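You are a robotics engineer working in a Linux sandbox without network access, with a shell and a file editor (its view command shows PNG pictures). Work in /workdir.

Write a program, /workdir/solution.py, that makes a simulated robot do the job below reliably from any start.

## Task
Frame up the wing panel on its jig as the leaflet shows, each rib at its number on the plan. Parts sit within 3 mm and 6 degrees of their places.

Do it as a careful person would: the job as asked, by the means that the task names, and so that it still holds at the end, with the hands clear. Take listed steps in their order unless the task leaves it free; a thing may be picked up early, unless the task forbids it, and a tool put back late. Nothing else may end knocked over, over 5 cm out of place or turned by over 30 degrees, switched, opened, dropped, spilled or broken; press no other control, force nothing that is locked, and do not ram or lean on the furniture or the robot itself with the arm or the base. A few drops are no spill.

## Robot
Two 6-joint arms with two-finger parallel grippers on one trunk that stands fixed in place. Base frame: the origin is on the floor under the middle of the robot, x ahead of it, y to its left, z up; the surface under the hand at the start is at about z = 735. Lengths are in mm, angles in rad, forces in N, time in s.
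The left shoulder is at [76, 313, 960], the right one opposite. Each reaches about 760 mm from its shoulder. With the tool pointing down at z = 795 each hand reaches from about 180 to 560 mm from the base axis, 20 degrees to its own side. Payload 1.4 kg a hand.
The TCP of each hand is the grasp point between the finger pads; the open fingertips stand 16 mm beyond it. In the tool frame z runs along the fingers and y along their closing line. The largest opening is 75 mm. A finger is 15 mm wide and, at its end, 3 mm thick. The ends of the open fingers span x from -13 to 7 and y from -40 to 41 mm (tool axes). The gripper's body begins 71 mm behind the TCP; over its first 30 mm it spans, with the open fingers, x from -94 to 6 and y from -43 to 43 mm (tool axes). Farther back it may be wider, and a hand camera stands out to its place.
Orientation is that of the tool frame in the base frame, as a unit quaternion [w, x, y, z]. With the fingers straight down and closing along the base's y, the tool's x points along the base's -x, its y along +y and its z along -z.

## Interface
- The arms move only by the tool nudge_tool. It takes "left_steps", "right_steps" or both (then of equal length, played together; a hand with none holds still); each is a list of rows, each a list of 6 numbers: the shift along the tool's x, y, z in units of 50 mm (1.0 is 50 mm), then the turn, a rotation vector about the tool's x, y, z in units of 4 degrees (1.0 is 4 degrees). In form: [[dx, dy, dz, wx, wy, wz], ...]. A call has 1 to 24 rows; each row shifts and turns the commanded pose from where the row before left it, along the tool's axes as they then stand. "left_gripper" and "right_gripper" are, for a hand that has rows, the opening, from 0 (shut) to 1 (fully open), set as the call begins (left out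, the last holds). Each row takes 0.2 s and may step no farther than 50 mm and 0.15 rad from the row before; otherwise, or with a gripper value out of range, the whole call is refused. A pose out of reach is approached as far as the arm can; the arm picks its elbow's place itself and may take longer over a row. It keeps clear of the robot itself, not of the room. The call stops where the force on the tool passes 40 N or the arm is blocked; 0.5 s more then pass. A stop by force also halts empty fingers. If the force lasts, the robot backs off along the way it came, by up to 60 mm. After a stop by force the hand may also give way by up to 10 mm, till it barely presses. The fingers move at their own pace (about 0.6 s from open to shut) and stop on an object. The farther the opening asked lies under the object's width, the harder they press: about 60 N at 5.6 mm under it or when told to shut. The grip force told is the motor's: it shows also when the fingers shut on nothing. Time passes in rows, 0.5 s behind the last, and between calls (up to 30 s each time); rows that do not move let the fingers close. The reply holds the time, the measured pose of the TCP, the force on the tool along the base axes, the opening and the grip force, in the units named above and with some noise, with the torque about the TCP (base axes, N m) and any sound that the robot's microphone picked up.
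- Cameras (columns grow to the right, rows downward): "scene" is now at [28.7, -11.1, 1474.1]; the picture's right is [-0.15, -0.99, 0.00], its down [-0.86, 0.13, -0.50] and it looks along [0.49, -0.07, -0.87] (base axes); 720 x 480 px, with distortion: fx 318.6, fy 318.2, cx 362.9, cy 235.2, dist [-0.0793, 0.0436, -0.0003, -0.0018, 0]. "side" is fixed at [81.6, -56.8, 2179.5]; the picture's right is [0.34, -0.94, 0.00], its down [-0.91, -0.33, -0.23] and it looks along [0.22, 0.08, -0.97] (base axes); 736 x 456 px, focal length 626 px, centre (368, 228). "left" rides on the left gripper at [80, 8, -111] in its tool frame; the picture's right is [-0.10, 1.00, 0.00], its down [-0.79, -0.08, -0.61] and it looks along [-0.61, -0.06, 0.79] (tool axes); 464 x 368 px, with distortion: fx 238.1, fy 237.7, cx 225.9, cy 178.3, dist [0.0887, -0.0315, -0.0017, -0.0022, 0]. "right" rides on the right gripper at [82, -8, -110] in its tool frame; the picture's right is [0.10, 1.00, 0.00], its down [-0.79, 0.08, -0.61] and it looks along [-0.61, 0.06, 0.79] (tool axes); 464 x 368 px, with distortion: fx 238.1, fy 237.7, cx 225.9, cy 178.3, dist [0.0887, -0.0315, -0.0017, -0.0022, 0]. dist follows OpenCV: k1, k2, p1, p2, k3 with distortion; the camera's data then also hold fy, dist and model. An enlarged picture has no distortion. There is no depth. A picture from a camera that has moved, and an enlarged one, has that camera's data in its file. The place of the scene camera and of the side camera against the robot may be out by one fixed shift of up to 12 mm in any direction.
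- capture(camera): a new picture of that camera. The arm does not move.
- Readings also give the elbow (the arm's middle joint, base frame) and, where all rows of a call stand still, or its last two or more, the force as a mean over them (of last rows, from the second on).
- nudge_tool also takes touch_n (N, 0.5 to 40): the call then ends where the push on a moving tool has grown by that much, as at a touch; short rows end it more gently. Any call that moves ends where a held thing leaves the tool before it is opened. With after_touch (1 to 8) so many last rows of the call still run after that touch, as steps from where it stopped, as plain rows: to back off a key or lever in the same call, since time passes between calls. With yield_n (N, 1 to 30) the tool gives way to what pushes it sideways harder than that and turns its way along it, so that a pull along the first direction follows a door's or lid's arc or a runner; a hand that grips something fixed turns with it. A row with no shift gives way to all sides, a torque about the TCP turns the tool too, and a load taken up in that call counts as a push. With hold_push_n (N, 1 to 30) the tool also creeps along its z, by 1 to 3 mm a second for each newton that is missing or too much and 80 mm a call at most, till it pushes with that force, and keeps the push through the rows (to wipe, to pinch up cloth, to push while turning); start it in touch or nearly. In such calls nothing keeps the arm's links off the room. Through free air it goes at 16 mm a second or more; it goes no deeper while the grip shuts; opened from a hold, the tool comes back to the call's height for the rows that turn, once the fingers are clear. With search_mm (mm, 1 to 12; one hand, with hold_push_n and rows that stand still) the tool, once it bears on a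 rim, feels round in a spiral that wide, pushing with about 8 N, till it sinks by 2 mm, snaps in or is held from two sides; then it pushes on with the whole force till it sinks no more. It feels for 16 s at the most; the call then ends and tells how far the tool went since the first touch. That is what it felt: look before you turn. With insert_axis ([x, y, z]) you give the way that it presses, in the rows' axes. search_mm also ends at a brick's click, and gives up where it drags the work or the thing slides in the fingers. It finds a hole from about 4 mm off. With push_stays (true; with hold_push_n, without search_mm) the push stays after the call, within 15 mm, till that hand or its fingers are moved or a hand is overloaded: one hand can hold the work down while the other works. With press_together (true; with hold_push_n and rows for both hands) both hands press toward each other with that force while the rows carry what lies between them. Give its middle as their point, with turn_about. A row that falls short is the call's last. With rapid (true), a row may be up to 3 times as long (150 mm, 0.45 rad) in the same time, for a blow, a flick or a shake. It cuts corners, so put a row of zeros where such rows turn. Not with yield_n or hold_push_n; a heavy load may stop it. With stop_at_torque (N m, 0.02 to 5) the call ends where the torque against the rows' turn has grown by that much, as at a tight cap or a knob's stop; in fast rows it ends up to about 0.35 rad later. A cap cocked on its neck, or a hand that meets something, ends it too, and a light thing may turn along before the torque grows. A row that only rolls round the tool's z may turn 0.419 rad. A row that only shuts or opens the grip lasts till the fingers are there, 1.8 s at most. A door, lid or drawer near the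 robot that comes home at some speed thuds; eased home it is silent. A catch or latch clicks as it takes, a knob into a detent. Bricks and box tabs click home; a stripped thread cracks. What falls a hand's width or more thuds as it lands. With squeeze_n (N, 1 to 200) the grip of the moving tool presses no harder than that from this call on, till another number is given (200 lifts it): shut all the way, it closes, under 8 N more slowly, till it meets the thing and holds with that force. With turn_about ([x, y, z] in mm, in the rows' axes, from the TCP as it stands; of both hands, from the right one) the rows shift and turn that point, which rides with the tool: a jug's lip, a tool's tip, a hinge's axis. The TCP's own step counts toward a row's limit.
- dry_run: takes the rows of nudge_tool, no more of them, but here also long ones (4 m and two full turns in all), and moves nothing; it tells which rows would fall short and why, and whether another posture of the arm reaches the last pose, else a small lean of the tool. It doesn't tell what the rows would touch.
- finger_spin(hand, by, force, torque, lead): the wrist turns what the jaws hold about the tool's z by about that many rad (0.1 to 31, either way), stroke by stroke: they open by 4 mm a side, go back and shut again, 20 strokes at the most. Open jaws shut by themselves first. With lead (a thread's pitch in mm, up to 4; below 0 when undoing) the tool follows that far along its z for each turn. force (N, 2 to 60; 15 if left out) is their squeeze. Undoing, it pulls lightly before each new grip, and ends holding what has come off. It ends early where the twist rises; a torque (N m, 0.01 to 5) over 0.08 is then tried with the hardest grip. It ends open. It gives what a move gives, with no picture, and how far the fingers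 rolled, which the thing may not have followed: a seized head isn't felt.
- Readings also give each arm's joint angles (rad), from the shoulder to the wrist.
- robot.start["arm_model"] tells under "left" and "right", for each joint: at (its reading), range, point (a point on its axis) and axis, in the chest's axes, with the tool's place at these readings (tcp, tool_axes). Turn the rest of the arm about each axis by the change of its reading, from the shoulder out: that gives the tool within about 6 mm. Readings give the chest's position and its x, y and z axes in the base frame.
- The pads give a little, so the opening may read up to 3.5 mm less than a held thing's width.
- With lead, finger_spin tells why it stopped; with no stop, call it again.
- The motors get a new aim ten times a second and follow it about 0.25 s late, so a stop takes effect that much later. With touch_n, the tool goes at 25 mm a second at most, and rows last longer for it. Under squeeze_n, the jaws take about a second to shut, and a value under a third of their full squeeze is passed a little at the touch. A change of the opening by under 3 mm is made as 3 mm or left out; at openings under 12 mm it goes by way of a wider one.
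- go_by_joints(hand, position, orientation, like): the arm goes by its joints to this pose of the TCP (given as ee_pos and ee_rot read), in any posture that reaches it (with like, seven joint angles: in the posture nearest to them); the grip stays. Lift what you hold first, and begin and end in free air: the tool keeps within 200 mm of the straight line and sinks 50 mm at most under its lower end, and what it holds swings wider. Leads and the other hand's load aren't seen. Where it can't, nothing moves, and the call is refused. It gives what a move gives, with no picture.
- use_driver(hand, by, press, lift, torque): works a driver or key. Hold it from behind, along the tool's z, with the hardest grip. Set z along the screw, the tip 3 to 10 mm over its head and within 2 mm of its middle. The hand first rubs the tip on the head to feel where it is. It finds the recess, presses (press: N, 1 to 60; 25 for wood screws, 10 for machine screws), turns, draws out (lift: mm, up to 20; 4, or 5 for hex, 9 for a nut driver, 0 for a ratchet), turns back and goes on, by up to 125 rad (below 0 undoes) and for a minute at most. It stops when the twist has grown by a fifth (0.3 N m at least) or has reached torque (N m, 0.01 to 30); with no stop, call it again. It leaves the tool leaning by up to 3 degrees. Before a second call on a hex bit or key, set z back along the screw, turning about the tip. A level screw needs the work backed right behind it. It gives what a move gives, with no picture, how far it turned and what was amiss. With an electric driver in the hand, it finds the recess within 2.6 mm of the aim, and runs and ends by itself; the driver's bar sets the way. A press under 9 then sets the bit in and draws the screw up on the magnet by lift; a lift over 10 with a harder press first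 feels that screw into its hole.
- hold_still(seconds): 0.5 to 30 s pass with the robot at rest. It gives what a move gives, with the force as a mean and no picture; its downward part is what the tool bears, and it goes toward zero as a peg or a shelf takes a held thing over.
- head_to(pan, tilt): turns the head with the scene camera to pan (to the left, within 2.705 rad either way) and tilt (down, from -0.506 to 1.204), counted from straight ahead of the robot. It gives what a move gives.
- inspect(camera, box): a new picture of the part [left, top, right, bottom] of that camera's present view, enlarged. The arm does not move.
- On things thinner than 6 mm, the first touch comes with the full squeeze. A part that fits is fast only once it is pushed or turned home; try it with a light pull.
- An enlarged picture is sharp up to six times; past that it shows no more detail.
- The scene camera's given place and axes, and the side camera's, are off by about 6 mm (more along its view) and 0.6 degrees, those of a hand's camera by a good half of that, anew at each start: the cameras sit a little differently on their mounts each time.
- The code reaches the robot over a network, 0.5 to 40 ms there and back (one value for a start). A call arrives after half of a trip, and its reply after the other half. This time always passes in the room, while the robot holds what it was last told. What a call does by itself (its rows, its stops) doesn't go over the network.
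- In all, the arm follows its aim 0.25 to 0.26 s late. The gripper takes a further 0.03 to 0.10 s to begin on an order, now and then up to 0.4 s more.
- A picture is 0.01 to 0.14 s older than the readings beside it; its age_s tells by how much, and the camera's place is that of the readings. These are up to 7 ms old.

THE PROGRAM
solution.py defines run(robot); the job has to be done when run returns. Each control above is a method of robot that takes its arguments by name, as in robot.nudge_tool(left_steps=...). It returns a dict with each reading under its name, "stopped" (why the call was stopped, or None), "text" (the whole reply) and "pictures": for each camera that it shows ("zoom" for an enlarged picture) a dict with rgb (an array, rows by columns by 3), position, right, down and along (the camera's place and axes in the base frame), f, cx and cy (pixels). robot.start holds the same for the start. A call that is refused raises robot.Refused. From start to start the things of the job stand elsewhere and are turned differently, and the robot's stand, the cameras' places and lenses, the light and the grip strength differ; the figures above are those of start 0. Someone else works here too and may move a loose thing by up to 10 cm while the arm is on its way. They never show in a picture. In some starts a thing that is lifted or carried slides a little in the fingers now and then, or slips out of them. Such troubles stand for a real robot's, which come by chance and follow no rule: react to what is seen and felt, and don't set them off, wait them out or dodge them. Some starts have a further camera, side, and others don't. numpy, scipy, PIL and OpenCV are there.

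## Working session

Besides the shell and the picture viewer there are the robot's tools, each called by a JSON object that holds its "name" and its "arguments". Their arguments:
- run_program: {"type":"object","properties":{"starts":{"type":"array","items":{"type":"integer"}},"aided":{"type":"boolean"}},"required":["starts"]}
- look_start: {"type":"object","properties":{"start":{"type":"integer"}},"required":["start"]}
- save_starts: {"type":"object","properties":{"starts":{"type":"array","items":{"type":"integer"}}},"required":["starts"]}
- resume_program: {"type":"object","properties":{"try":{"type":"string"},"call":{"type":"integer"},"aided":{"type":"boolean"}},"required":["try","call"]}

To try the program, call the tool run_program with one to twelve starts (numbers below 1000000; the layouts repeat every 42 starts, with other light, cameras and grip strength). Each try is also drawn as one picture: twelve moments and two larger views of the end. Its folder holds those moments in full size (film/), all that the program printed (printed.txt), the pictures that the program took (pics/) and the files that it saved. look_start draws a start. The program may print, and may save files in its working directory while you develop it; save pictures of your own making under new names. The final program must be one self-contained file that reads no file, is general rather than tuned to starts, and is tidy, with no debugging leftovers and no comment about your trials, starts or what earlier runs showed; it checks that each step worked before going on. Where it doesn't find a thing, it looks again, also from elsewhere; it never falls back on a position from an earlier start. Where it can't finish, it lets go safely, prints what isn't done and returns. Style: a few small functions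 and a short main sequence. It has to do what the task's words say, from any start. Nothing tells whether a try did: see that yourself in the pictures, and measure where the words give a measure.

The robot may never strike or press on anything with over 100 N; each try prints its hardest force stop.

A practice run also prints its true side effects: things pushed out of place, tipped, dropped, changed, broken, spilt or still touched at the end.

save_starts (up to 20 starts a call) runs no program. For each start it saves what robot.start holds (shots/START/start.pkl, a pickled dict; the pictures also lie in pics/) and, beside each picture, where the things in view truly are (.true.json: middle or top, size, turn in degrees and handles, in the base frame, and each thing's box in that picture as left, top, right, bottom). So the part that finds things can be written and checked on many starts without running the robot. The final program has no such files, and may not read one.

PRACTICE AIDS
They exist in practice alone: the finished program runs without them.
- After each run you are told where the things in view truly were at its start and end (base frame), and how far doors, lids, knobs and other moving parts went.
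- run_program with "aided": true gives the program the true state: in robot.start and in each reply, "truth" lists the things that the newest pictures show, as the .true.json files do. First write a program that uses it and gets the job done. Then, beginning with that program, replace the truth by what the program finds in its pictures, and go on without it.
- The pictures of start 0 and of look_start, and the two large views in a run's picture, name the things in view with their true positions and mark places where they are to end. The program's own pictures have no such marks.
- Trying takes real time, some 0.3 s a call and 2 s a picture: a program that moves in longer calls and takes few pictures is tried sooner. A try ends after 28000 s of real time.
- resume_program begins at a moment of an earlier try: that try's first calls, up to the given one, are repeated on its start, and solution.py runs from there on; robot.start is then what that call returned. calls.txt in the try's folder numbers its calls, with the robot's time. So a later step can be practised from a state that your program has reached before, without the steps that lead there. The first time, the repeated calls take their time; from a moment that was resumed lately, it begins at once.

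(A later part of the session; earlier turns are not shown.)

```bash
mkdir -p /workdir/dev && cd /workdir/dev && cat > kin.py <<'EOF'
import numpy as np
from scipy.spatial.transform import Rotation as Ro
np.set_printoptions(precision=3,suppress=True,linewidth=200)
J6=[0,1,3,4,5,6]
def Rq(q): return Ro.from_quat([q[1],q[2],q[3],q[0]]).as_matrix()
def rot(v):
    v=np.asarray(v,float); a=np.linalg.norm(v)
    if a<1e-12: return np.eye(3)
    x,y,z=v/a; K=np.array([[0,-z,y],[z,0,-x],[-y,x,0]])
    return np.eye(3)+np.sin(a)*K+(1-np.cos(a))*K@K
def rv(R): return Ro.from_matrix(R).as_rotvec()
def T(R=np.eye(3),p=(0,0,0)):
    M=np.eye(4);M[:3,:3]=R;M[:3,3]=p;return M
inv=np.linalg.inv
class Kin:
    def __init__(s,m,chest=(0,0,960)):
        s.at=np.array(m['at'])[J6]; s.rng=np.array(m['range'])[J6]
        s.pt=np.array(m['point'])[J6]+chest; a=np.array(m['axis'])[J6]; s.ax=a/np.linalg.norm(a,axis=1)[:,None]
        u,_,v=np.linalg.svd(np.array(m['tool_axes']).T)
        s.T0=T(u@v,np.array(m['tcp'])+chest)
    def fk(s,q,jac=False):
        M=np.eye(4);P=[];A=[]
        for i in range(6):
            P.append(M[:3,:3]@s.pt[i]+M[:3,3]);A.append(M[:3,:3]@s.ax[i])
            R=rot(s.ax[i]*(q[i]-s.at[i])); M=M@T(R,s.pt[i]-R@s.pt[i])
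        M=M@s.T0
        if not jac: return M
        P=np.array(P);A=np.array(A)
        return M,np.vstack([np.cross(A,M[:3,3]-P).T,A.T])
    def ik(s,G,q,n=40):
        q=np.array(q,float); W=np.array([1,1,1,200,200,200.])
        lo=s.rng[:,0].copy(); lo[2]=0.26
        for _ in range(n):
            M,J=s.fk(q,True); e=np.r_[G[:3,3]-M[:3,3],rv(G[:3,:3]@M[:3,:3].T)]*W
            if np.linalg.norm(e)<1e-3: break
            Jw=J*W[:,None]; d=np.linalg.solve(Jw.T@Jw+np.eye(6)*(1+np.linalg.norm(e)*5),Jw.T@e)
            q=np.clip(q+d*min(1,0.5/np.abs(d).max()),lo,s.rng[:,1])
        return q,np.linalg.norm(e)
EOF
cat > a1.py <<'EOF'
from kin import *
import pickle, matplotlib
EOF
python3 a1.py; cat > a1.py <<'EOF'
from kin import *
import pickle
st=pickle.load(open('../shots/0/start.pkl','rb'))
K=Kin(st['arm_model']['right'])
log=pickle.load(open('../runs/005_start0/log.pkl','rb'))
for tag,rows,p,R,r in log[:58]:
    q=np.array(r['right_joint angles'])[J6]
    M=T(Rq(r['right_ee_rot']),r['right_ee_pos'])
    qm,_=K.ik(M,q); qc,_=K.ik(T(R,p),q)
    _,J=K.fk(qm,True); J[:3]/=1000
    tau=J.T@np.r_[r['right_contact_force'],r['right_wrist_torque']]
    print(tag.ljust(6),np.round((qm-q)*1000).astype(int),np.round((qc-qm)*1000).astype(int),np.round(tau,2))
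for s in (1,2,3):
    st2=pickle.load(open(f'../shots/{s}/start.pkl','rb'))
    m=st2['arm_model']['right']
    print(K.fk(np.array(m['at'])[J6])[:3,3]-[0,0,960]-m['tcp'], np.array(m['tcp'])+[0,0,960]-st2['right_ee_pos'])
EOF
python3 a1.py
```

```text
zero   [1 0 0 0 0 0] [0 0 0 0 0 0] [-0.18  0.14  0.28  0.13  0.11 -0.03]
move   [-1  0 -1  1  1  0] [  8  17 -16  15  -1  12] [ 0.04  1.82  2.62  1.82  0.13 -0.27]
zero   [-1 -1  4 -2 -1 -1] [ 8 13 -8  7  1 12] [-0.27  1.73  3.3   2.64  0.31 -0.41]
zero   [-1 -1  4 -2 -1 -1] [ 8 13 -7  7  1 12] [ 0.25  1.52  2.85  2.25  0.06 -0.33]
zero   [-1 -1  3 -2 -1  0] [ 8 13 -7  7  1 12] [-0.26  1.94  3.17  2.33  0.29 -0.39]
zero   [ 0  0  3 -2 -1  0] [ 8 13 -6  6  1 12] [ 0.09  1.51  3.15  2.59  0.12 -0.39]
zero   [-1  0  1 -1 -1  0] [ 7 10 -1  4  1 11] [-0.25  1.5   2.96  2.4   0.28 -0.34]
ax01   [ 0  0  1 -1  0  0] [ 9  1 16 -3  0 10] [-0.18 -0.41 -0.32 -0.11  0.05 -0.12]
ax01   [ 0  0  1 -1  0  2] [ 9 -7 16 -9  0  9] [-0.16 -1.06 -1.8  -1.35 -0.    0.1 ]
ax01   [-2  0  0  2 -1  1] [  9 -18   9 -14   1   9] [-0.63 -0.9  -2.47 -2.19  0.16  0.13]
ax01   [ 1 -2  2 -1  0  2] [  9 -25  19 -16   0   9] [-0.76 -1.17 -2.91 -2.51  0.15  0.1 ]
ax01   [ 0  0 -1  1  0  0] [  7 -32  18 -18   0   9] [-0.35 -0.64 -2.74 -2.64  0.07  0.16]
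ax01   [ 0  0  0  0 -1  1] [  9 -32  20 -18   1   9] [-0.5  -1.09 -3.11 -2.75  0.06  0.15]
ax0-1  [-1  0  1  0  0  2] [  6 -24   4 -10   0   6] [-0.59 -0.84 -2.29 -2.01  0.16  0.12]
ax0-1  [ 1 -2  3 -2  0  2] [  4 -13 -16  -1   0   4] [-0.29  0.85  0.91  0.47  0.13 -0.09]
ax0-1  [ 0  0 -2  2 -1  1] [  2  -7 -21   2   1   2] [-0.02  1.57  1.67  0.82  0.13 -0.16]
ax0-1  [ 1  0 -1  2  0  0] [  1   2 -19  10   0   1] [ 0.34  0.96  1.88  1.42 -0.03 -0.15]
ax0-1  [ 0 -2  3 -1  1  2] [  0  13 -23  14  -1  -2] [ 0.4   1.88  2.99  2.11 -0.03 -0.2 ]
ax0-1  [ 1 -1  3 -3 -2 -1] [ -1  24 -23  15   2  -1] [ 0.67  1.55  3.32  2.74 -0.09 -0.25]
ax0-1  [ 1  2 -3  2 -1  0] [ -3  24 -18  10   1  -5] [ 0.76  1.59  3.7   3.21 -0.16 -0.3 ]
ax0-1  [-1 -1  2 -3 -1  0] [ -3  26 -25  16   1  -8] [ 0.72  1.58  3.71  3.25 -0.13 -0.28]
ax0-1  [ 0  1 -1  2 -1 -1] [ -6  22 -14  10   0  -9] [ 0.37  1.5   3.59  3.21 -0.   -0.26]
ax0-1  [-1  1 -1  1  1  0] [ -8  24 -20  12  -1 -12] [ 0.73  2.04  3.62  2.89 -0.15 -0.21]
ax0-1  [ 1 -3  4 -2  0 -2] [ -8  27 -25  17  -1 -10] [ 0.68  2.01  3.82  3.2  -0.08 -0.23]
ax0-1  [ 0  1  0  1 -1 -1] [ -7  22 -18  13   1 -12] [ 0.25  1.77  3.59  3.14  0.05 -0.28]
ax01   [ 1 -1  3 -2  0  2] [ -6  13   0   5  -1 -10] [-0.06 -0.41 -0.47 -0.29 -0.03  0.12]
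ax01   [ 1  2 -2  1  0  0] [-4  0 18 -6 -1 -8] [-0.   -1.27 -1.45 -0.87 -0.12  0.15]
ax01   [ 1 -2  2 -2  0 -1] [ -2  -9  11 -12  -1  -4] [-0.2  -1.06 -2.05 -1.71 -0.    0.19]
ax01   [ 0 -2  4 -1 -1  1] [  0 -18  22 -16   1  -4] [-0.32 -1.59 -2.63 -2.03 -0.03  0.24]
ax01   [-1  2 -3  2  0  2] [  1 -31  22 -19   0  -3] [-0.36 -1.61 -3.45 -2.97 -0.05  0.32]
ax01   [ 0  0  0  1 -1  1] [  2 -36  16 -13   1   0] [ 0.09 -1.31 -3.45 -3.15 -0.17  0.35]
ax11   [ 0  0 -2  1 -1  1] [  4 -28   4  -7   1   4] [-0.42 -0.06 -1.17 -1.31  0.12  0.1 ]
ax11   [ 0  0 -2  2  0  0] [  6 -21  -8  -3   0   6] [ 0.01  1.17  0.74  0.07  0.09 -0.07]
ax11   [ 1 -1 -1  0  0  1] [  9 -14 -18   3   0   9] [-0.11  1.83  1.68  0.71  0.24 -0.22]
ax11   [-2  0  1 -1 -2 -1] [  9  -7 -16  10   2  11] [-0.02  1.57  2.19  1.51  0.18 -0.25]
ax11   [ 0  2 -2  1 -2  0] [ 10  -3 -13   9   2  12] [ 0.12  1.48  1.97  1.29  0.13 -0.25]
ax11   [-1  2 -1  1 -1  0] [  8   4 -21  12   1  10] [-0.15  1.81  2.74  2.03  0.22 -0.34]
ax1-1  [-1 -1  0 -1 -1  1] [ 4 -1 -8  8  1  6] [ 0.15  0.17 -0.12 -0.29 -0.04 -0.04]
ax1-1  [-1 -1 -1  0  0  0] [ 1 -8  5  2  0  3] [ 0.04 -1.26 -2.25 -1.81 -0.13  0.19]
ax1-1  [-1  0  4 -1 -1  0] [  0 -13  13  -1   1   0] [-0.06 -1.46 -2.68 -2.18 -0.09  0.19]
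ax1-1  [ 1 -1  4 -3 -1  1] [ -2 -18  12  -5   1  -3] [ 0.01 -1.57 -2.66 -2.07 -0.17  0.26]
ax1-1  [-1  0 -2  2 -2 -1] [ -4 -28  13 -13   2  -6] [-0.15 -1.16 -2.83 -2.52 -0.1   0.35]
ax1-1  [ 1 -1  5 -3  0  2] [ -7 -30  10  -9   0 -11] [-0.18 -1.5  -3.51 -3.07 -0.11  0.42]
ax1-1  [ 2 -1  2  0  1  1] [ -8 -30  10 -10  -2 -12] [-0.22 -1.3  -3.2  -2.82 -0.12  0.41]
ax1-1  [ 1  1 -2  2  0  1] [ -7 -33  13 -12  -1 -11] [ 0.42 -1.2  -3.18 -2.86 -0.3   0.41]
ax1-1  [ 0  0  0 -1  1  0] [ -7 -30  12  -9  -1 -11] [ 0.25 -1.03 -3.19 -2.97 -0.28  0.44]
ax1-1  [ 0  0 -1  1  0  0] [ -7 -31  13 -11   0 -11] [-0.04 -1.29 -3.33 -2.92 -0.11  0.38]
ax1-1  [ 0  1 -2  2  1  1] [ -8 -30   8 -10  -1 -12] [-0.13 -1.09 -3.36 -3.08 -0.12  0.42]
ax1-1  [ 0  0  1 -1  0  0] [ -7 -29  10 -10   0 -11] [-0.09 -1.26 -3.13 -2.67 -0.1   0.37]
ax11   [ 0  0 -1  1  0  1] [ -4 -23   1  -6   0  -8] [ 0.09 -0.29 -1.62 -1.63 -0.11  0.23]
ax11   [1 1 0 1 0 0] [ -1 -18 -10  -1   0  -3] [ 0.08  0.37 -0.55 -0.87 -0.03  0.15]
ax11   [-1 -2  4 -3  0  0] [  1 -10 -25   6   0  -1] [-0.06  1.47  1.43  0.63  0.12 -0.11]
ax11   [ 1  1 -1  0 -2  0] [  3  -6 -14   7   2   3] [ 0.14  1.41  2.    1.31  0.05 -0.18]
ax11   [ 0  0  0  2 -1  1] [  6   0 -14   9   1   6] [-0.25  1.5   2.18  1.47  0.21 -0.19]
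ax11   [-1 -1  3 -3  0  2] [  8   8 -16  13   0   8] [-0.3   1.91  3.04  2.18  0.28 -0.37]
ax21   [-1 -1  2 -1  0  0] [ 8  7 -6  4  0  8] [-0.2   0.96  1.37  0.93  0.18 -0.2 ]
ax21   [ 1 -3  6 -3  0  2] [ 7 10 -4  1  0  7] [-0.44  0.03  0.51  0.59  0.2  -0.16]
ax21   [ 1 -2  4 -1  0  2] [ 7 10  3 -6  0  7] [-0.52 -1.16 -0.62  0.08  0.13 -0.11]
[ 0.015  0.027 -0.037] [ 0.2  0.1 -0.1]
[ 0.004  0.056 -0.018] [-0.1 -0.1 -0.1]
[-0.033 -0.008 -0.062] [0.2 0.1 0.1]Traceback (most recent call last):
  File "/workdir/dev/a1.py", line 2, in <module>
    import pickle, matplotlib
ModuleNotFoundError: No module named 'matplotlib'
```

```bash
cd /workdir/dev && cat > lib0.py <<'EOF'
from kin import *
import pickle
DOWN=np.diag([-1.,1,-1])
def pose(p,yaw=0,pitch=0,roll=0):
    """yaw about z; pitch>0: fingers point toward tool -x side (outward)"""
    return T(rot([0,0,np.radians(yaw)])@DOWN@rot([0,-np.radians(pitch),0])@rot([np.radians(roll),0,0]),p)
class Arm:
    def __init__(s,robot,side):
        s.r=robot;s.side=side;s.K=Kin(robot.start['arm_model'][side]); s.read(robot.start); s.cmd=s.M.copy(); s.qc=s.q.copy()
    def read(s,r):
        s.last=r; s.M=T(Rq(r[s.side+'_ee_rot']),r[s.side+'_ee_pos']); s.qr=np.array(r[s.side+'_joint angles'])[J6]
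        s.q,_=s.K.ik(s.M,s.qr)
    def send(s,poses,grip=None,**kw):
        for k in range(0,len(poses),24):
            rows=[]
            for G in poses[k:k+24]:
                D=inv(s.cmd)@G; rows.append(list(D[:3,3]/50)+list(np.degrees(rv(D[:3,:3]))/4)); s.cmd=G
            a={s.side+'_steps':rows}
            if grip is not None: a[s.side+'_gripper']=grip
            r=s.r.nudge_tool(**a,**kw); s.read(r)
            if r['stopped']: print('STOPPED',r['stopped'])
        s.qc,_=s.K.ik(s.cmd,s.q)
        return r
    def line(s,G,step=35,**kw):
        A=s.cmd; w=rv(A[:3,:3].T@G[:3,:3]); d=G[:3,3]-A[:3,3]
        n=int(max(1,np.ceil(np.linalg.norm(d)/step),np.ceil(np.linalg.norm(w)/0.12)))
        return s.send([T(A[:3,:3]@rot(w*t),A[:3,3]+d*t) for t in np.arange(1,n+1)/n],**kw)
    def jmove(s,q,n=None,**kw):
        q0=s.qc; 
        if n is None:
            n=1
            while True:
                P=[s.K.fk(q0+(q-q0)*t) for t in np.arange(0,n+1)/n]
                m=max(max(np.linalg.norm(a[:3,3]-b[:3,3])/40,np.linalg.norm(rv(a[:3,:3].T@b[:3,:3]))/0.13) for a,b in zip(P,P[1:]))
                if m<=1: break
                n=int(np.ceil(n*m))
        return s.send([s.K.fk(q0+(q-q0)*t) for t in np.arange(1,n+1)/n],**kw)
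    def goto(s,G,**kw):
        q,e=s.K.ik(G,s.qc,200)
        if e>1: print('UNREACH',s.side,G[:3,3],e); return None
        return s.jmove(q,**kw)
EOF
cat > e2.py <<'EOF'
from lib0 import *
def run(robot):
    L=Arm(robot,'left');R=Arm(robot,'right'); out=[]
    def shot(A,boxes,tag):
        for b in boxes:
            r=robot.capture(camera=A.side) if b is None else robot.inspect(camera=A.side,box=b)
            p=list(r['pictures'].values())[0]
            out.append((tag,A.side,A.M,A.q,b,p)); print(len(out),tag,b,p['rgb'].shape,p['f'],p['cx'],p['cy'],A.M[:3,3])
    def sc(b):
        p=robot.inspect(camera='scene',box=b)['pictures']['zoom']; out.append(('scene','scene',None,None,b,p))
    R.goto(pose([200,-470,1000],-30))
    for b in ([240,175,450,315],[240,200,350,295],[310,190,400,285],[370,180,460,275]): sc(b)
    top=[None,[0,0,464,200],[100,0,340,180]]
    for y in (170,50):
        L.goto(pose([490,y,850],0)); shot(L,top,f'jig{y}')
    L.goto(pose([440,150,815],-90)); shot(L,top,'jigside')
    L.goto(pose([440,180,880],-90)); 
    L.goto(pose([440,330,880],0)); 
    L.goto(pose([400,330,820],0,15),grip=0); shot(L,top,'ribs'); L.send([L.cmd]*3,grip=1); shot(L,top,'ribs')
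    L.goto(pose([250,450,1000],0))
    R.goto(pose([490,-200,900],0))
    for y in (-200,-80):
        R.goto(pose([490,y,850],0)); shot(R,top,f'jig{y}')
    R.goto(pose([440,-200,815],90)); shot(R,top,'jigside')
    R.goto(pose([440,-200,900],0))
    R.goto(pose([300,-120,830],0,15)); shot(R,top,'web')
    R.goto(pose([580,-330,850],0,10)); shot(R,top,'tip')
    R.goto(pose([580,-200,830],45,10)); shot(R,top,'strips')
    pickle.dump(out,open('out.pkl','wb'))
EOF
cat > /workdir/dev/mk.sh <<'EOF'
#!/bin/bash
# makes solution.py a stub that runs an experiment
printf "import sys\nsys.path.insert(0,'/workdir/dev')\nfrom $1 import run\n" > /workdir/solution.py
EOF
chmod +x mk.sh; ./mk.sh e2
```

```text
(no output)
```

{"name": "run_program", "arguments": {"starts": [0], "aided": true}}

```text
start 0: the program ran to its end; ended at 32 s after 50 calls; force stops 0; side effects: none; picture: runs/006_start0/film.png
truly, at the start (base frame, mm): wing jig middle [443.0, -20.0, 761.0], turned -90.0 degrees; leading edge strip middle [630.0, -14.0, 767.0], turned -93.0 degrees; trailing edge strip middle [584.0, -14.0, 762.0], turned -84.0 degrees; slotted spar web middle [309.0, -10.0, 756.0], turned -90.0 degrees; numbered rib middle [411.0, -365.0, 759.0], turned -180.0 degrees; numbered rib middle [411.0, 332.0, 759.0], turned 180.0 degrees; numbered rib middle [523.0, -362.0, 758.0], turned 180.0 degrees; numbered rib middle [523.0, 334.0, 758.0], turned 180.0 degrees; numbered rib middle [355.0, -360.0, 758.0], turned -180.0 degrees; numbered rib middle [355.0, 337.0, 757.0], turned -180.0 degrees; numbered rib middle [467.0, -357.0, 757.0], turned 180.0 degrees; numbered rib middle [467.0, 339.0, 756.0], turned 180.0 degrees; numbered rib middle [579.0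, 340.0, 756.0], turned 180.0 degrees; top spar middle [277.0, -20.0, 762.0], turned -90.0 degrees; wing tip block middle [586.0, -334.0, 753.0], turned -4.0 degrees; carbon arm middle [199.0, 684.0, 952.0], turned 3.0 degrees
truly, at the end (base frame, mm): wing jig middle [443.0, -20.0, 761.0], turned -90.0 degrees; leading edge strip middle [630.0, -14.0, 767.0], turned -93.0 degrees; trailing edge strip middle [584.0, -14.0, 762.0], turned -84.0 degrees; slotted spar web middle [309.0, -10.0, 756.0], turned -90.0 degrees; numbered rib middle [411.0, -365.0, 759.0], turned -180.0 degrees; numbered rib middle [411.0, 332.0, 759.0], turned 180.0 degrees; numbered rib middle [523.0, -362.0, 758.0], turned 180.0 degrees; numbered rib middle [523.0, 334.0, 758.0], turned 180.0 degrees; numbered rib middle [355.0, -360.0, 758.0], turned -180.0 degrees; numbered rib middle [355.0, 337.0, 757.0], turned -180.0 degrees; numbered rib middle [467.0, -357.0, 757.0], turned 180.0 degrees; numbered rib middle [467.0, 339.0, 756.0], turned 180.0 degrees; numbered rib middle [579.0, 340.0, 756.0], turned 180.0 degrees; top spar middle [277.0, -20.0, 762.0], turned -90.0 degrees; wing tip block middle [586.0, -334.0, 753.0], turned -4.0 degrees; green project board middle [455.0, -20.0, 747.0], turned -90.0 degrees

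UNREACH left [490.  50. 850.] 26.85403667180525
8 jig50 None (368, 464, 3) 238.1 225.9 178.3 [484.4 173.1 855.7]
9 jig50 [0, 0, 464, 200] (374, 464, 3) 250.6 224.8 194.9 [484.4 173.1 855.7]
10 jig50 [100, 0, 340, 180] (374, 464, 3) 469.7 242.2 354.2 [484.4 173.1 855.7]
11 jigside None (368, 464, 3) 238.1 225.9 178.3 [435.5 152.  806.8]
12 jigside [0, 0, 464, 200] (374, 464, 3) 250.6 224.8 194.9 [435.5 152.  806.8]
13 jigside [100, 0, 340, 180] (374, 464, 3) 469.7 242.2 354.2 [435.5 152.  806.8]
14 ribs None (368, 464, 3) 238.1 225.9 178.3 [382.6 329.3 815.5]
15 ribs [0, 0, 464, 200] (374, 464, 3) 250.6 224.8 194.9 [382.6 329.3 815.5]
16 ribs [100, 0, 340, 180] (374, 464, 3) 469.7 242.2 354.2 [382.6 329.3 815.5]
17 ribs None (368, 464, 3) 238.1 225.9 178.3 [398.  330.3 815.8]
18 ribs [0, 0, 464, 200] (374, 464, 3) 250.6 224.8 194.9 [398.  330.3 815.8]
19 ribs [100, 0, 340, 180] (374, 464, 3) 469.7 242.2 354.2 [398.  330.3 815.8]
20 jig-200 None (368, 464, 3) 238.1 225.9 178.3 [ 484.6 -201.6  858.4]
21 jig-200 [0, 0, 464, 200] (374, 464, 3) 250.6 224.8 194.9 [ 484.6 -201.6  858.4]
22 jig-200 [100, 0, 340, 180] (374, 464, 3) 469.7 242.2 354.2 [ 484.6 -201.6  858.4]
UNREACH right [490. -80. 850.] 10.995202901223815
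23 jig-80 None (368, 464, 3) 238.1 225.9 178.3 [ 484.6 -201.6  858.4]
24 jig-80 [0, 0, 464, 200] (374, 464, 3) 250.6 224.8 194.9 [ 484.6 -201.6  858.4]
25 jig-80 [100, 0, 340, 180] (374, 464, 3) 469.7 242.2 354.2 [ 484.6 -201.6  858.4]
26 jigside None (368, 464, 3) 238.1 225.9 178.3 [ 434.8 -202.9  808.1]
27 jigside [0, 0, 464, 200] (374, 464, 3) 250.6 224.8 194.9 [ 434.8 -202.9  808.1]
28 jigside [100, 0, 340, 180] (374, 464, 3) 469.7 242.2 354.2 [ 434.8 -202.9  808.1]
29 web None (368, 464, 3) 238.1 225.9 178.3 [ 290.6 -127.4  825.2]
30 web [0, 0, 464, 200] (374, 464, 3) 250.6 224.8 194.9 [ 290.6 -127.4  825.2]
31 web [100, 0, 340, 180] (374, 464, 3) 469.7 242.2 354.2 [ 290.6 -127.4  825.2]
UNREACH right [ 580. -330.  850.] 16.90955358171833
32 tip None (368, 464, 3) 238.1 225.9 178.3 [ 290.6 -127.4  825.2]
33 tip [0, 0, 464, 200] (374, 464, 3) 250.6 224.8 194.9 [ 290.6 -127.4  825.2]
34 tip [100, 0, 340, 180] (374, 464, 3) 469.7 242.2 354.2 [ 290.6 -127.4  825.2]
UNREACH right [ 580. -200.  830.] 23.3950162946177
35 strips None (368, 464, 3) 238.1 225.9 178.3 [ 290.6 -127.4  825.2]
36 strips [0, 0, 464, 200] (374, 464, 3) 250.6 224.8 194.9 [ 290.6 -127.4  825.2]
37 strips [100, 0, 340, 180] (374, 464, 3) 469.7 242.2 354.2 [ 290.6 -127.4  825.2]
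```

```bash
cd /workdir/dev && cat > mont.py <<'EOF'
import numpy as np,cv2
def mont(ims,path,cols=2,scale=1.0,labels=None):
    h=max(i.shape[0] for i in ims);w=max(i.shape[1] for i in ims)
    rows=(len(ims)+cols-1)//cols; W=np.zeros((rows*h,cols*w,3),np.uint8)
    for k,i in enumerate(ims):
        i=np.ascontiguousarray(i)
        if labels is not None: i=cv2.putText(i.copy(),str(labels[k]),(3,14),0,0.5,(255,0,255),1)
        W[k//cols*h:k//cols*h+i.shape[0],k%cols*w:k%cols*w+i.shape[1]]=i
    if scale!=1: W=cv2.resize(W,None,fx=scale,fy=scale,interpolation=cv2.INTER_AREA if scale<1 else cv2.INTER_CUBIC)
    cv2.imwrite(path,W[...,::-1])
EOF
python3 -c "
import pickle;from mont import *
o=pickle.load(open('../runs/006_start0/out.pkl','rb'))
ix=[5,7,11,13,14,16,17,19,20,26,28,31]
mont([o[i-1][5]['rgb'] for i in ix],'../pics/m.png',4,labels=ix)"
```

```text
(no output)
```

View /workdir/pics/m.png

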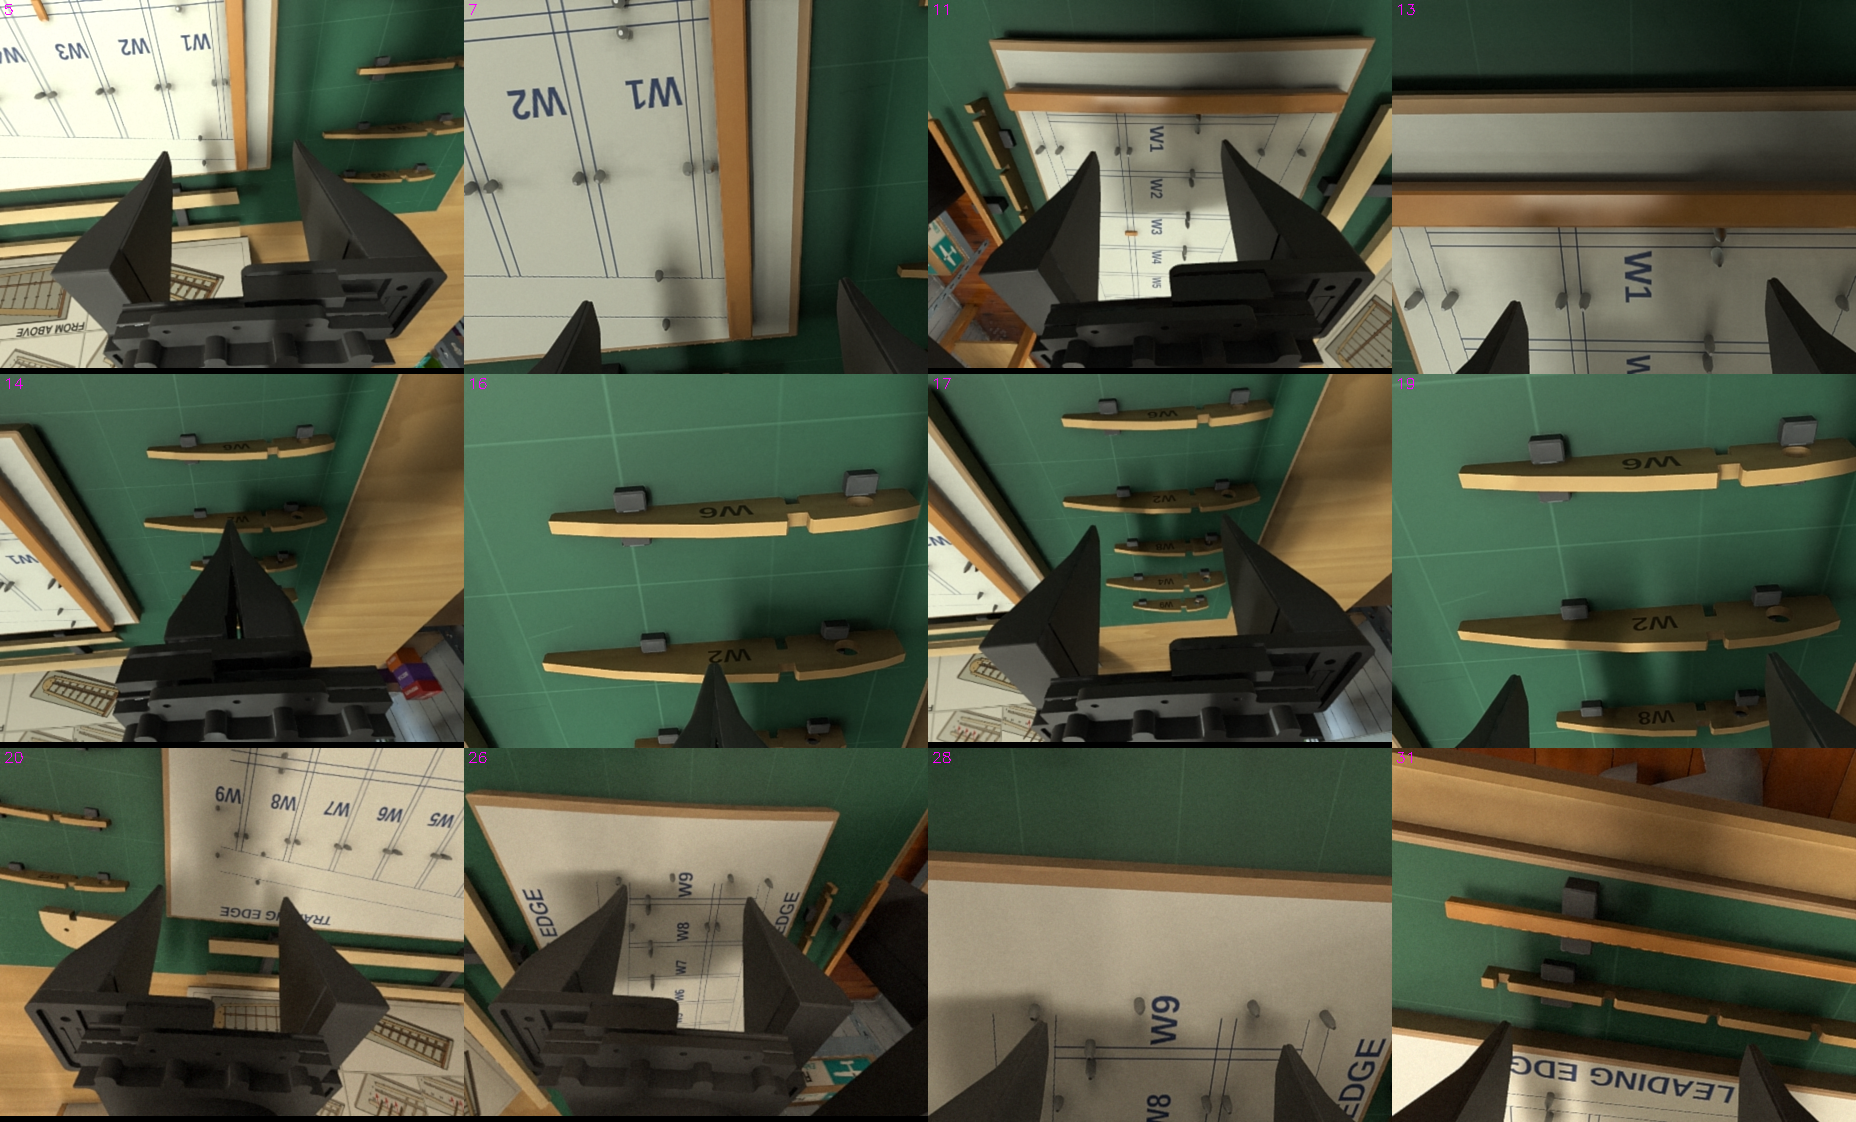

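```bash
cd /workdir/dev && cat > vis0.py <<'EOF'
from kin import *
import cv2
class View:
    def __init__(s,p):
        s.rgb=p['rgb']; s.f=p['f']; s.c=np.array([p['cx'],p['cy']]); 
        u,_,v=np.linalg.svd(np.c_[p['right'],p['down'],p['along']]); s.T=T(u@v,p['position']); s.T0=s.T.copy()
        s.im=s.rgb.astype(np.float32)
    def proj(s,P,Tc=None):
        Tc=s.T if Tc is None else Tc
        X=(np.asarray(P,float)-Tc[:3,3])@Tc[:3,:3]
        return X[...,:2]/X[...,2:]*s.f+s.c
    def ray(s,uv):
        uv=np.asarray(uv,float); return np.concatenate([(uv-s.c)/s.f,np.ones(uv.shape[:-1]+(1,))],-1)@s.T[:3,:3].T
    def hit(s,uv,val,ax=2):
        d=s.ray(uv); return s.T[:3,3]+d*((val-s.T[ax,3])/d[...,ax:ax+1])
    def samp(s,uv,im=None,pix=0.5):
        uv=(uv-pix).astype(np.float32); return cv2.remap(s.im if im is None else im,uv[...,0],uv[...,1],cv2.INTER_CUBIC)
    def rect(s,o,du,dv,nu,nv):
        u,v=np.meshgrid(np.arange(nu),np.arange(nv))
        return np.clip(s.samp(s.proj(np.array(o)+u[...,None]*np.array(du)+v[...,None]*np.array(dv))),0,255).astype(np.uint8)
EOF
cat > a2.py <<'EOF'
from vis0 import *; from mont import *
import pickle
from scipy.optimize import least_squares
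o=pickle.load(open('../runs/006_start0/out.pkl','rb'))
V=[View(x[5]) for x in o[:4]]
C=np.array([443,-20,759.])
ims=[v.rect(C+[125,255,0],[0,-1/3,0],[-1/3,0,0],1530,750) for v in V[:1]]
mont(ims,'../pics/m.png',1)
EOF
python3 a2.py
```

```text
(no output)
```

View /workdir/pics/m.png

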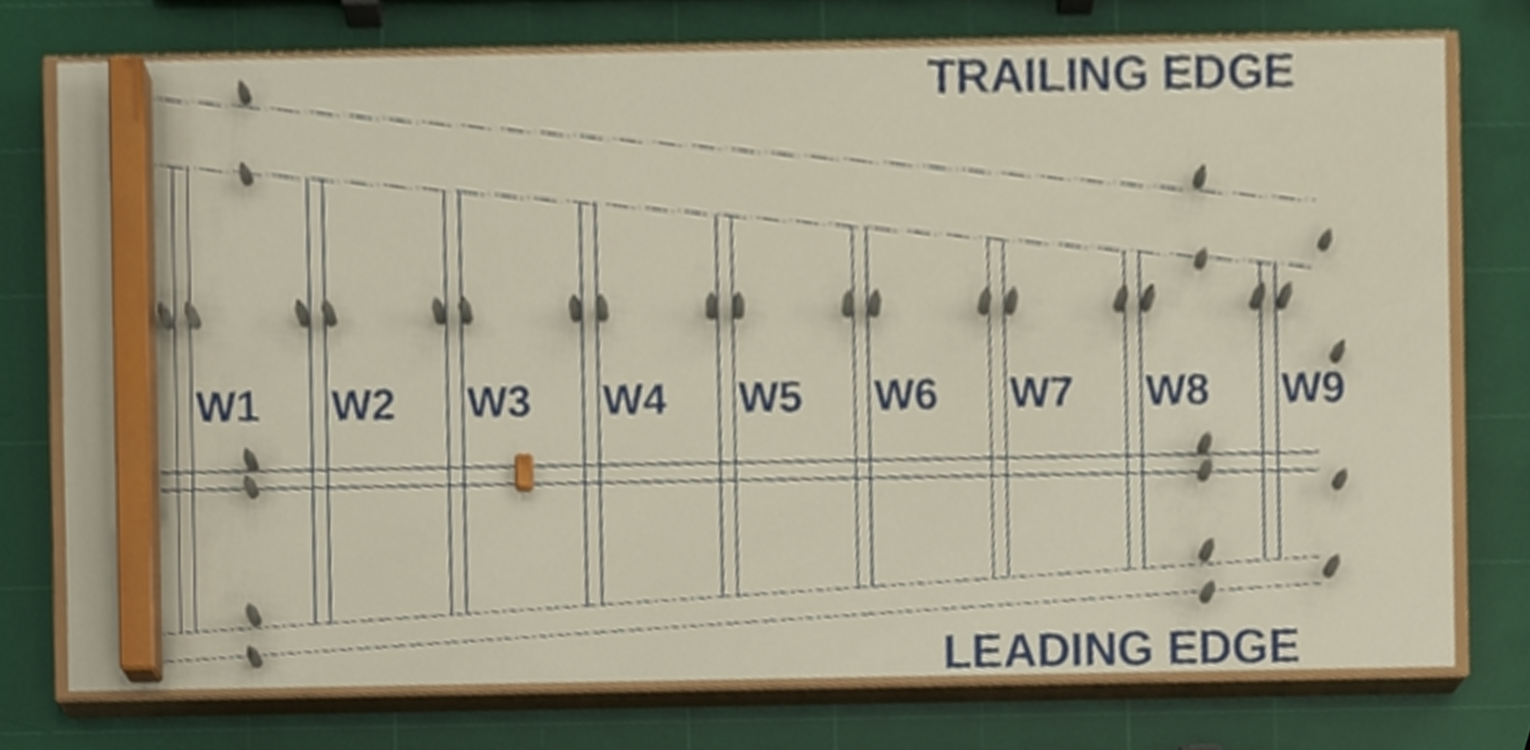

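```bash
cd /workdir/dev && cat > a3.py <<'EOF'
from lib0 import *
st=pickle.load(open('../shots/0/start.pkl','rb'))
KK={s:Kin(st['arm_model'][s]) for s in ('left','right')}
for s in KK:
    K=KK[s]
    # zero-config geometry
    q=np.array([0,0,0.24,0,np.pi/2,0]); M,J=K.fk(q,True); print(s,M,J,sep='\n')
LAY=[(443,-20),(443,30),(443,-120),(393,80),(393,-120),(493,-70),(443,-70),(493,30),(493,-20),(393,-70)]
def ok(side,G,q4=0.6):
    K=KK[side]; sg=1 if side=='left' else -1
    az=np.arctan2(G[1,3]-300*sg,G[0,3]-60)
    q,e=K.ik(G,[-sg*az,0.9,1.2,1.1,1.57,0],60)
    return e<0.5 and q[2]>q4
for jx,jy in LAY:
    out=[]
    for k in range(9):
        o=''
        for side in KK:
            m=None
            for pitch in (0,10,20,30,40):
                if ok(side,pose([jx-10,jy+190-45*k,800],0,pitch)): m=pitch;break
            o+=side[0].upper()+('--' if m is None else '%02d'%m)
        out.append(o)
    print(jx,jy,' '.join(out))
EOF
python3 a3.py
```

```text
left
[[   0.971    0.       0.238  179.839]
 [  -0.       1.      -0.     299.97 ]
 [  -0.238    0.       0.971 1699.215]
 [   0.       0.       0.       1.   ]]
[[  -0.03   739.215  475.244  222.93     0.02    -0.07 ]
 [-119.839   -0.045   -0.029   -0.014  166.292  -43.942]
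 [  -0.     -99.848  -99.835  -99.885    0.038    0.014]
 [   0.       0.       0.       0.      -0.971   -0.238]
 [   0.       1.       1.       1.       0.       0.   ]
 [  -1.       0.      -0.      -0.       0.238   -0.971]]
right
[[   0.971    0.       0.238  179.809]
 [  -0.       1.      -0.    -299.968]
 [  -0.238   -0.       0.971 1699.141]
 [   0.       0.       0.       1.   ]]
[[  -0.032  739.141  475.194  222.98     0.014   -0.04 ]
 [ 119.809    0.005    0.003    0.001 -166.303   43.964]
 [   0.     -99.776  -99.77   -99.834    0.053    0.011]
 [   0.      -0.      -0.      -0.       0.971    0.238]
 [   0.       1.       1.       1.       0.      -0.   ]
 [   1.       0.       0.       0.      -0.238    0.971]]
443 -20 L00R-- L00R30 L00R20 L00R10 L00R00 L10R00 L20R00 L40R00 L--R00
443 30 L00R-- L00R-- L00R30 L00R20 L00R10 L00R00 L10R00 L20R00 L40R00
443 -120 L00R20 L00R10 L10R00 L20R00 L30R00 L40R00 L--R00 L--R00 L--R00
393 80 L00R-- L00R-- L00R40 L00R20 L00R10 L00R00 L00R00 L00R00 L10R00
393 -120 L00R00 L00R00 L00R00 L00R00 L20R00 L30R00 L--R00 L--R00 L--R00
493 -70 L00R40 L00R30 L10R20 L20R10 L30R10 L40R00 L--R00 L--R00 L--R00
443 -70 L00R30 L00R20 L00R10 L10R00 L10R00 L30R00 L40R00 L--R00 L--R00
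493 30 L00R-- L00R-- L00R40 L00R30 L10R20 L20R10 L20R10 L30R00 L--R00
493 -20 L00R-- L00R40 L00R30 L10R20 L20R10 L20R10 L40R00 L--R00 L--R00
393 -70 L00R20 L00R10 L00R00 L00R00 L00R00 L10R00 L30R00 L--R00 L--R00
```

```bash
cd /workdir/dev && cat > e3.py <<'EOF'
from lib0 import *
def both(robot,arms,qs):
    a={}
    for A,Q in zip(arms,qs):
        rows=[]
        for q in Q:
            G=A.K.fk(q);D=inv(A.cmd)@G; rows.append(list(D[:3,3]/50)+list(np.degrees(rv(D[:3,:3]))/4)); A.cmd=G; A.qc=q
        a[A.side+'_steps']=rows
    r=robot.nudge_tool(**a)
    for A in arms: A.read(r)
    return r
def run(robot):
    L=Arm(robot,'left');R=Arm(robot,'right'); log=[]
    L.goto(pose([420,150,840],0,10)); R.goto(pose([300,-250,840],-90,0))
    AR=(L,R); q0=[A.qc.copy() for A in AR]
    def rec(tag,r): log.append((tag,r['time'],[(A.qc.copy(),A.q.copy(),A.qr.copy(),A.M.copy(),r[A.side+'_contact_force'],r[A.side+'_wrist_torque']) for A in AR]))
    amp=np.array([16,50,36,28,28,24])/1000
    for j in range(6):
        e=np.eye(6)[j]*amp[j]
        for t in list(np.linspace(0,1,6)[1:])+list(np.linspace(1,-1,17)[1:])+list(np.linspace(-1,1,17)[1:])+[0]:
            rec(j,both(robot,AR,[[q+e*t] for q in q0]))
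    pickle.dump(log,open('log.pkl','wb'))
EOF
./mk.sh e3
```

```text
(no output)
```

{"name": "run_program", "arguments": {"starts": [0,1], "aided": true}}

```text
start 0: the program ran to its end; ended at 174 s after 230 calls; force stops 0; side effects: none; picture: runs/007_start0/film.png
truly, at the start (base frame, mm): wing jig middle [443.0, -20.0, 761.0], turned -90.0 degrees; leading edge strip middle [630.0, -14.0, 767.0], turned -93.0 degrees; trailing edge strip middle [584.0, -14.0, 762.0], turned -84.0 degrees; slotted spar web middle [309.0, -10.0, 756.0], turned -90.0 degrees; numbered rib middle [411.0, -365.0, 759.0], turned -180.0 degrees; numbered rib middle [411.0, 332.0, 759.0], turned 180.0 degrees; numbered rib middle [523.0, -362.0, 758.0], turned 180.0 degrees; numbered rib middle [523.0, 334.0, 758.0], turned 180.0 degrees; numbered rib middle [355.0, -360.0, 758.0], turned -180.0 degrees; numbered rib middle [355.0, 337.0, 757.0], turned -180.0 degrees; numbered rib middle [467.0, -357.0, 757.0], turned 180.0 degrees; numbered rib middle [467.0, 339.0, 756.0], turned 180.0 degrees; numbered rib middle [579.0, 340.0, 756.0], turned 180.0 degrees; top spar middle [277.0, -20.0, 762.0], turned -90.0 degrees; wing tip block middle [586.0, -334.0, 753.0], turned -4.0 degrees; carbon arm middle [199.0, 684.0, 952.0], turned 3.0 degrees
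truly, at the end (base frame, mm): wing jig middle [443.0, -20.0, 761.0], turned -90.0 degrees; leading edge strip middle [630.0, -14.0, 767.0], turned -93.0 degrees; trailing edge strip middle [584.0, -14.0, 762.0], turned -84.0 degrees; slotted spar web middle [309.0, -10.0, 756.0], turned -90.0 degrees; numbered rib middle [411.0, -365.0, 759.0], turned -180.0 degrees; numbered rib middle [411.0, 332.0, 759.0], turned 180.0 degrees; numbered rib middle [523.0, -362.0, 758.0], turned 180.0 degrees; numbered rib middle [523.0, 334.0, 758.0], turned 180.0 degrees; numbered rib middle [355.0, -360.0, 758.0], turned -180.0 degrees; numbered rib middle [355.0, 337.0, 757.0], turned -180.0 degrees; numbered rib middle [467.0, -357.0, 757.0], turned 180.0 degrees; numbered rib middle [467.0, 339.0, 756.0], turned 180.0 degrees; numbered rib middle [579.0, 340.0, 756.0], turned 180.0 degrees; top spar middle [277.0, -20.0, 762.0], turned -90.0 degrees; wing tip block middle [586.0, -334.0, 753.0], turned -4.0 degrees; green project board middle [455.0, -20.0, 747.0], turned -90.0 degrees

start 1: the program ran to its end; ended at 171 s after 230 calls; force stops 0; side effects: none; picture: runs/007_start1/film.png
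truly, at the start (base frame, mm): wing jig middle [443.0, 30.0, 761.0], turned -90.0 degrees; leading edge strip middle [630.0, 36.0, 767.0], turned -93.0 degrees; trailing edge strip middle [584.0, 36.0, 762.0], turned -84.0 degrees; slotted spar web middle [309.0, 40.0, 756.0], turned -90.0 degrees; numbered rib middle [411.0, -315.0, 759.0], turned -180.0 degrees; numbered rib middle [411.0, 382.0, 759.0], turned 180.0 degrees; numbered rib middle [523.0, -312.0, 758.0], turned 180.0 degrees; numbered rib middle [523.0, 384.0, 758.0], turned 180.0 degrees; numbered rib middle [355.0, -310.0, 758.0], turned -180.0 degrees; numbered rib middle [355.0, 387.0, 757.0], turned -180.0 degrees; numbered rib middle [467.0, -307.0, 757.0], turned 180.0 degrees; numbered rib middle [467.0, 389.0, 756.0], turned 180.0 degrees; numbered rib middle [579.0, 390.0, 756.0], turned 180.0 degrees; top spar middle [277.0, 30.0, 762.0], turned -90.0 degrees; wing tip block middle [586.0, -284.0, 753.0], turned -4.0 degrees; green project board middle [455.0, 30.0, 747.0], turned -90.0 degrees
truly, at the end (base frame, mm): wing jig middle [443.0, 30.0, 761.0], turned -90.0 degrees; leading edge strip middle [630.0, 36.0, 767.0], turned -93.0 degrees; trailing edge strip middle [584.0, 36.0, 762.0], turned -84.0 degrees; slotted spar web middle [309.0, 40.0, 756.0], turned -90.0 degrees; numbered rib middle [411.0, -315.0, 759.0], turned -180.0 degrees; numbered rib middle [411.0, 382.0, 759.0], turned 180.0 degrees; numbered rib middle [523.0, -312.0, 758.0], turned 180.0 degrees; numbered rib middle [523.0, 384.0, 758.0], turned 180.0 degrees; numbered rib middle [355.0, -310.0, 758.0], turned -180.0 degrees; numbered rib middle [355.0, 387.0, 757.0], turned -180.0 degrees; numbered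 rib middle [467.0, -307.0, 757.0], turned 180.0 degrees; numbered rib middle [467.0, 389.0, 756.0], turned 180.0 degrees; numbered rib middle [579.0, 390.0, 756.0], turned 180.0 degrees; top spar middle [277.0, 30.0, 762.0], turned -90.0 degrees; wing tip block middle [586.0, -284.0, 753.0], turned -4.0 degrees; green project board middle [455.0, 30.0, 747.0], turned -90.0 degrees
```

```bash
cd /workdir/dev && cat > a4.py <<'EOF'
from kin import *; import pickle,cv2,glob
runs=sorted(glob.glob('../runs/*'))[-2:]
W=np.full((4*300,6*300,3),255,np.uint8)
for ri,run in enumerate(runs):
  log=pickle.load(open(run+'/log.pkl','rb'))
  for a in range(2):
    for j in range(6):
        d=[x[2][a] for x in log if x[0]==j]
        c=np.array([x[0][j] for x in d]); m=np.array([x[1][j] for x in d]); c0=c[-1]
        o=np.array([150+300*j,150+300*(2*ri+a)])
        P=(np.c_[(c-c0),-(m-c0)]*2800+o).astype(int)
        for g in range(-50,51,10):
            cv2.line(W,tuple(o+[int(g*2.8),-140]),tuple(o+[int(g*2.8),140]),(220,220,220) if g else (150,150,150)); cv2.line(W,tuple(o+[-140,int(g*2.8)]),tuple(o+[140,int(g*2.8)]),(220,220,220) if g else (150,150,150))
        cv2.polylines(W,[P],False,(255,0,0))
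        for p in P: cv2.circle(W,tuple(p),2,(0,0,255),-1)
cv2.imwrite('../pics/m.png',W)
EOF
python3 a4.py
```

```text
(no output)
```

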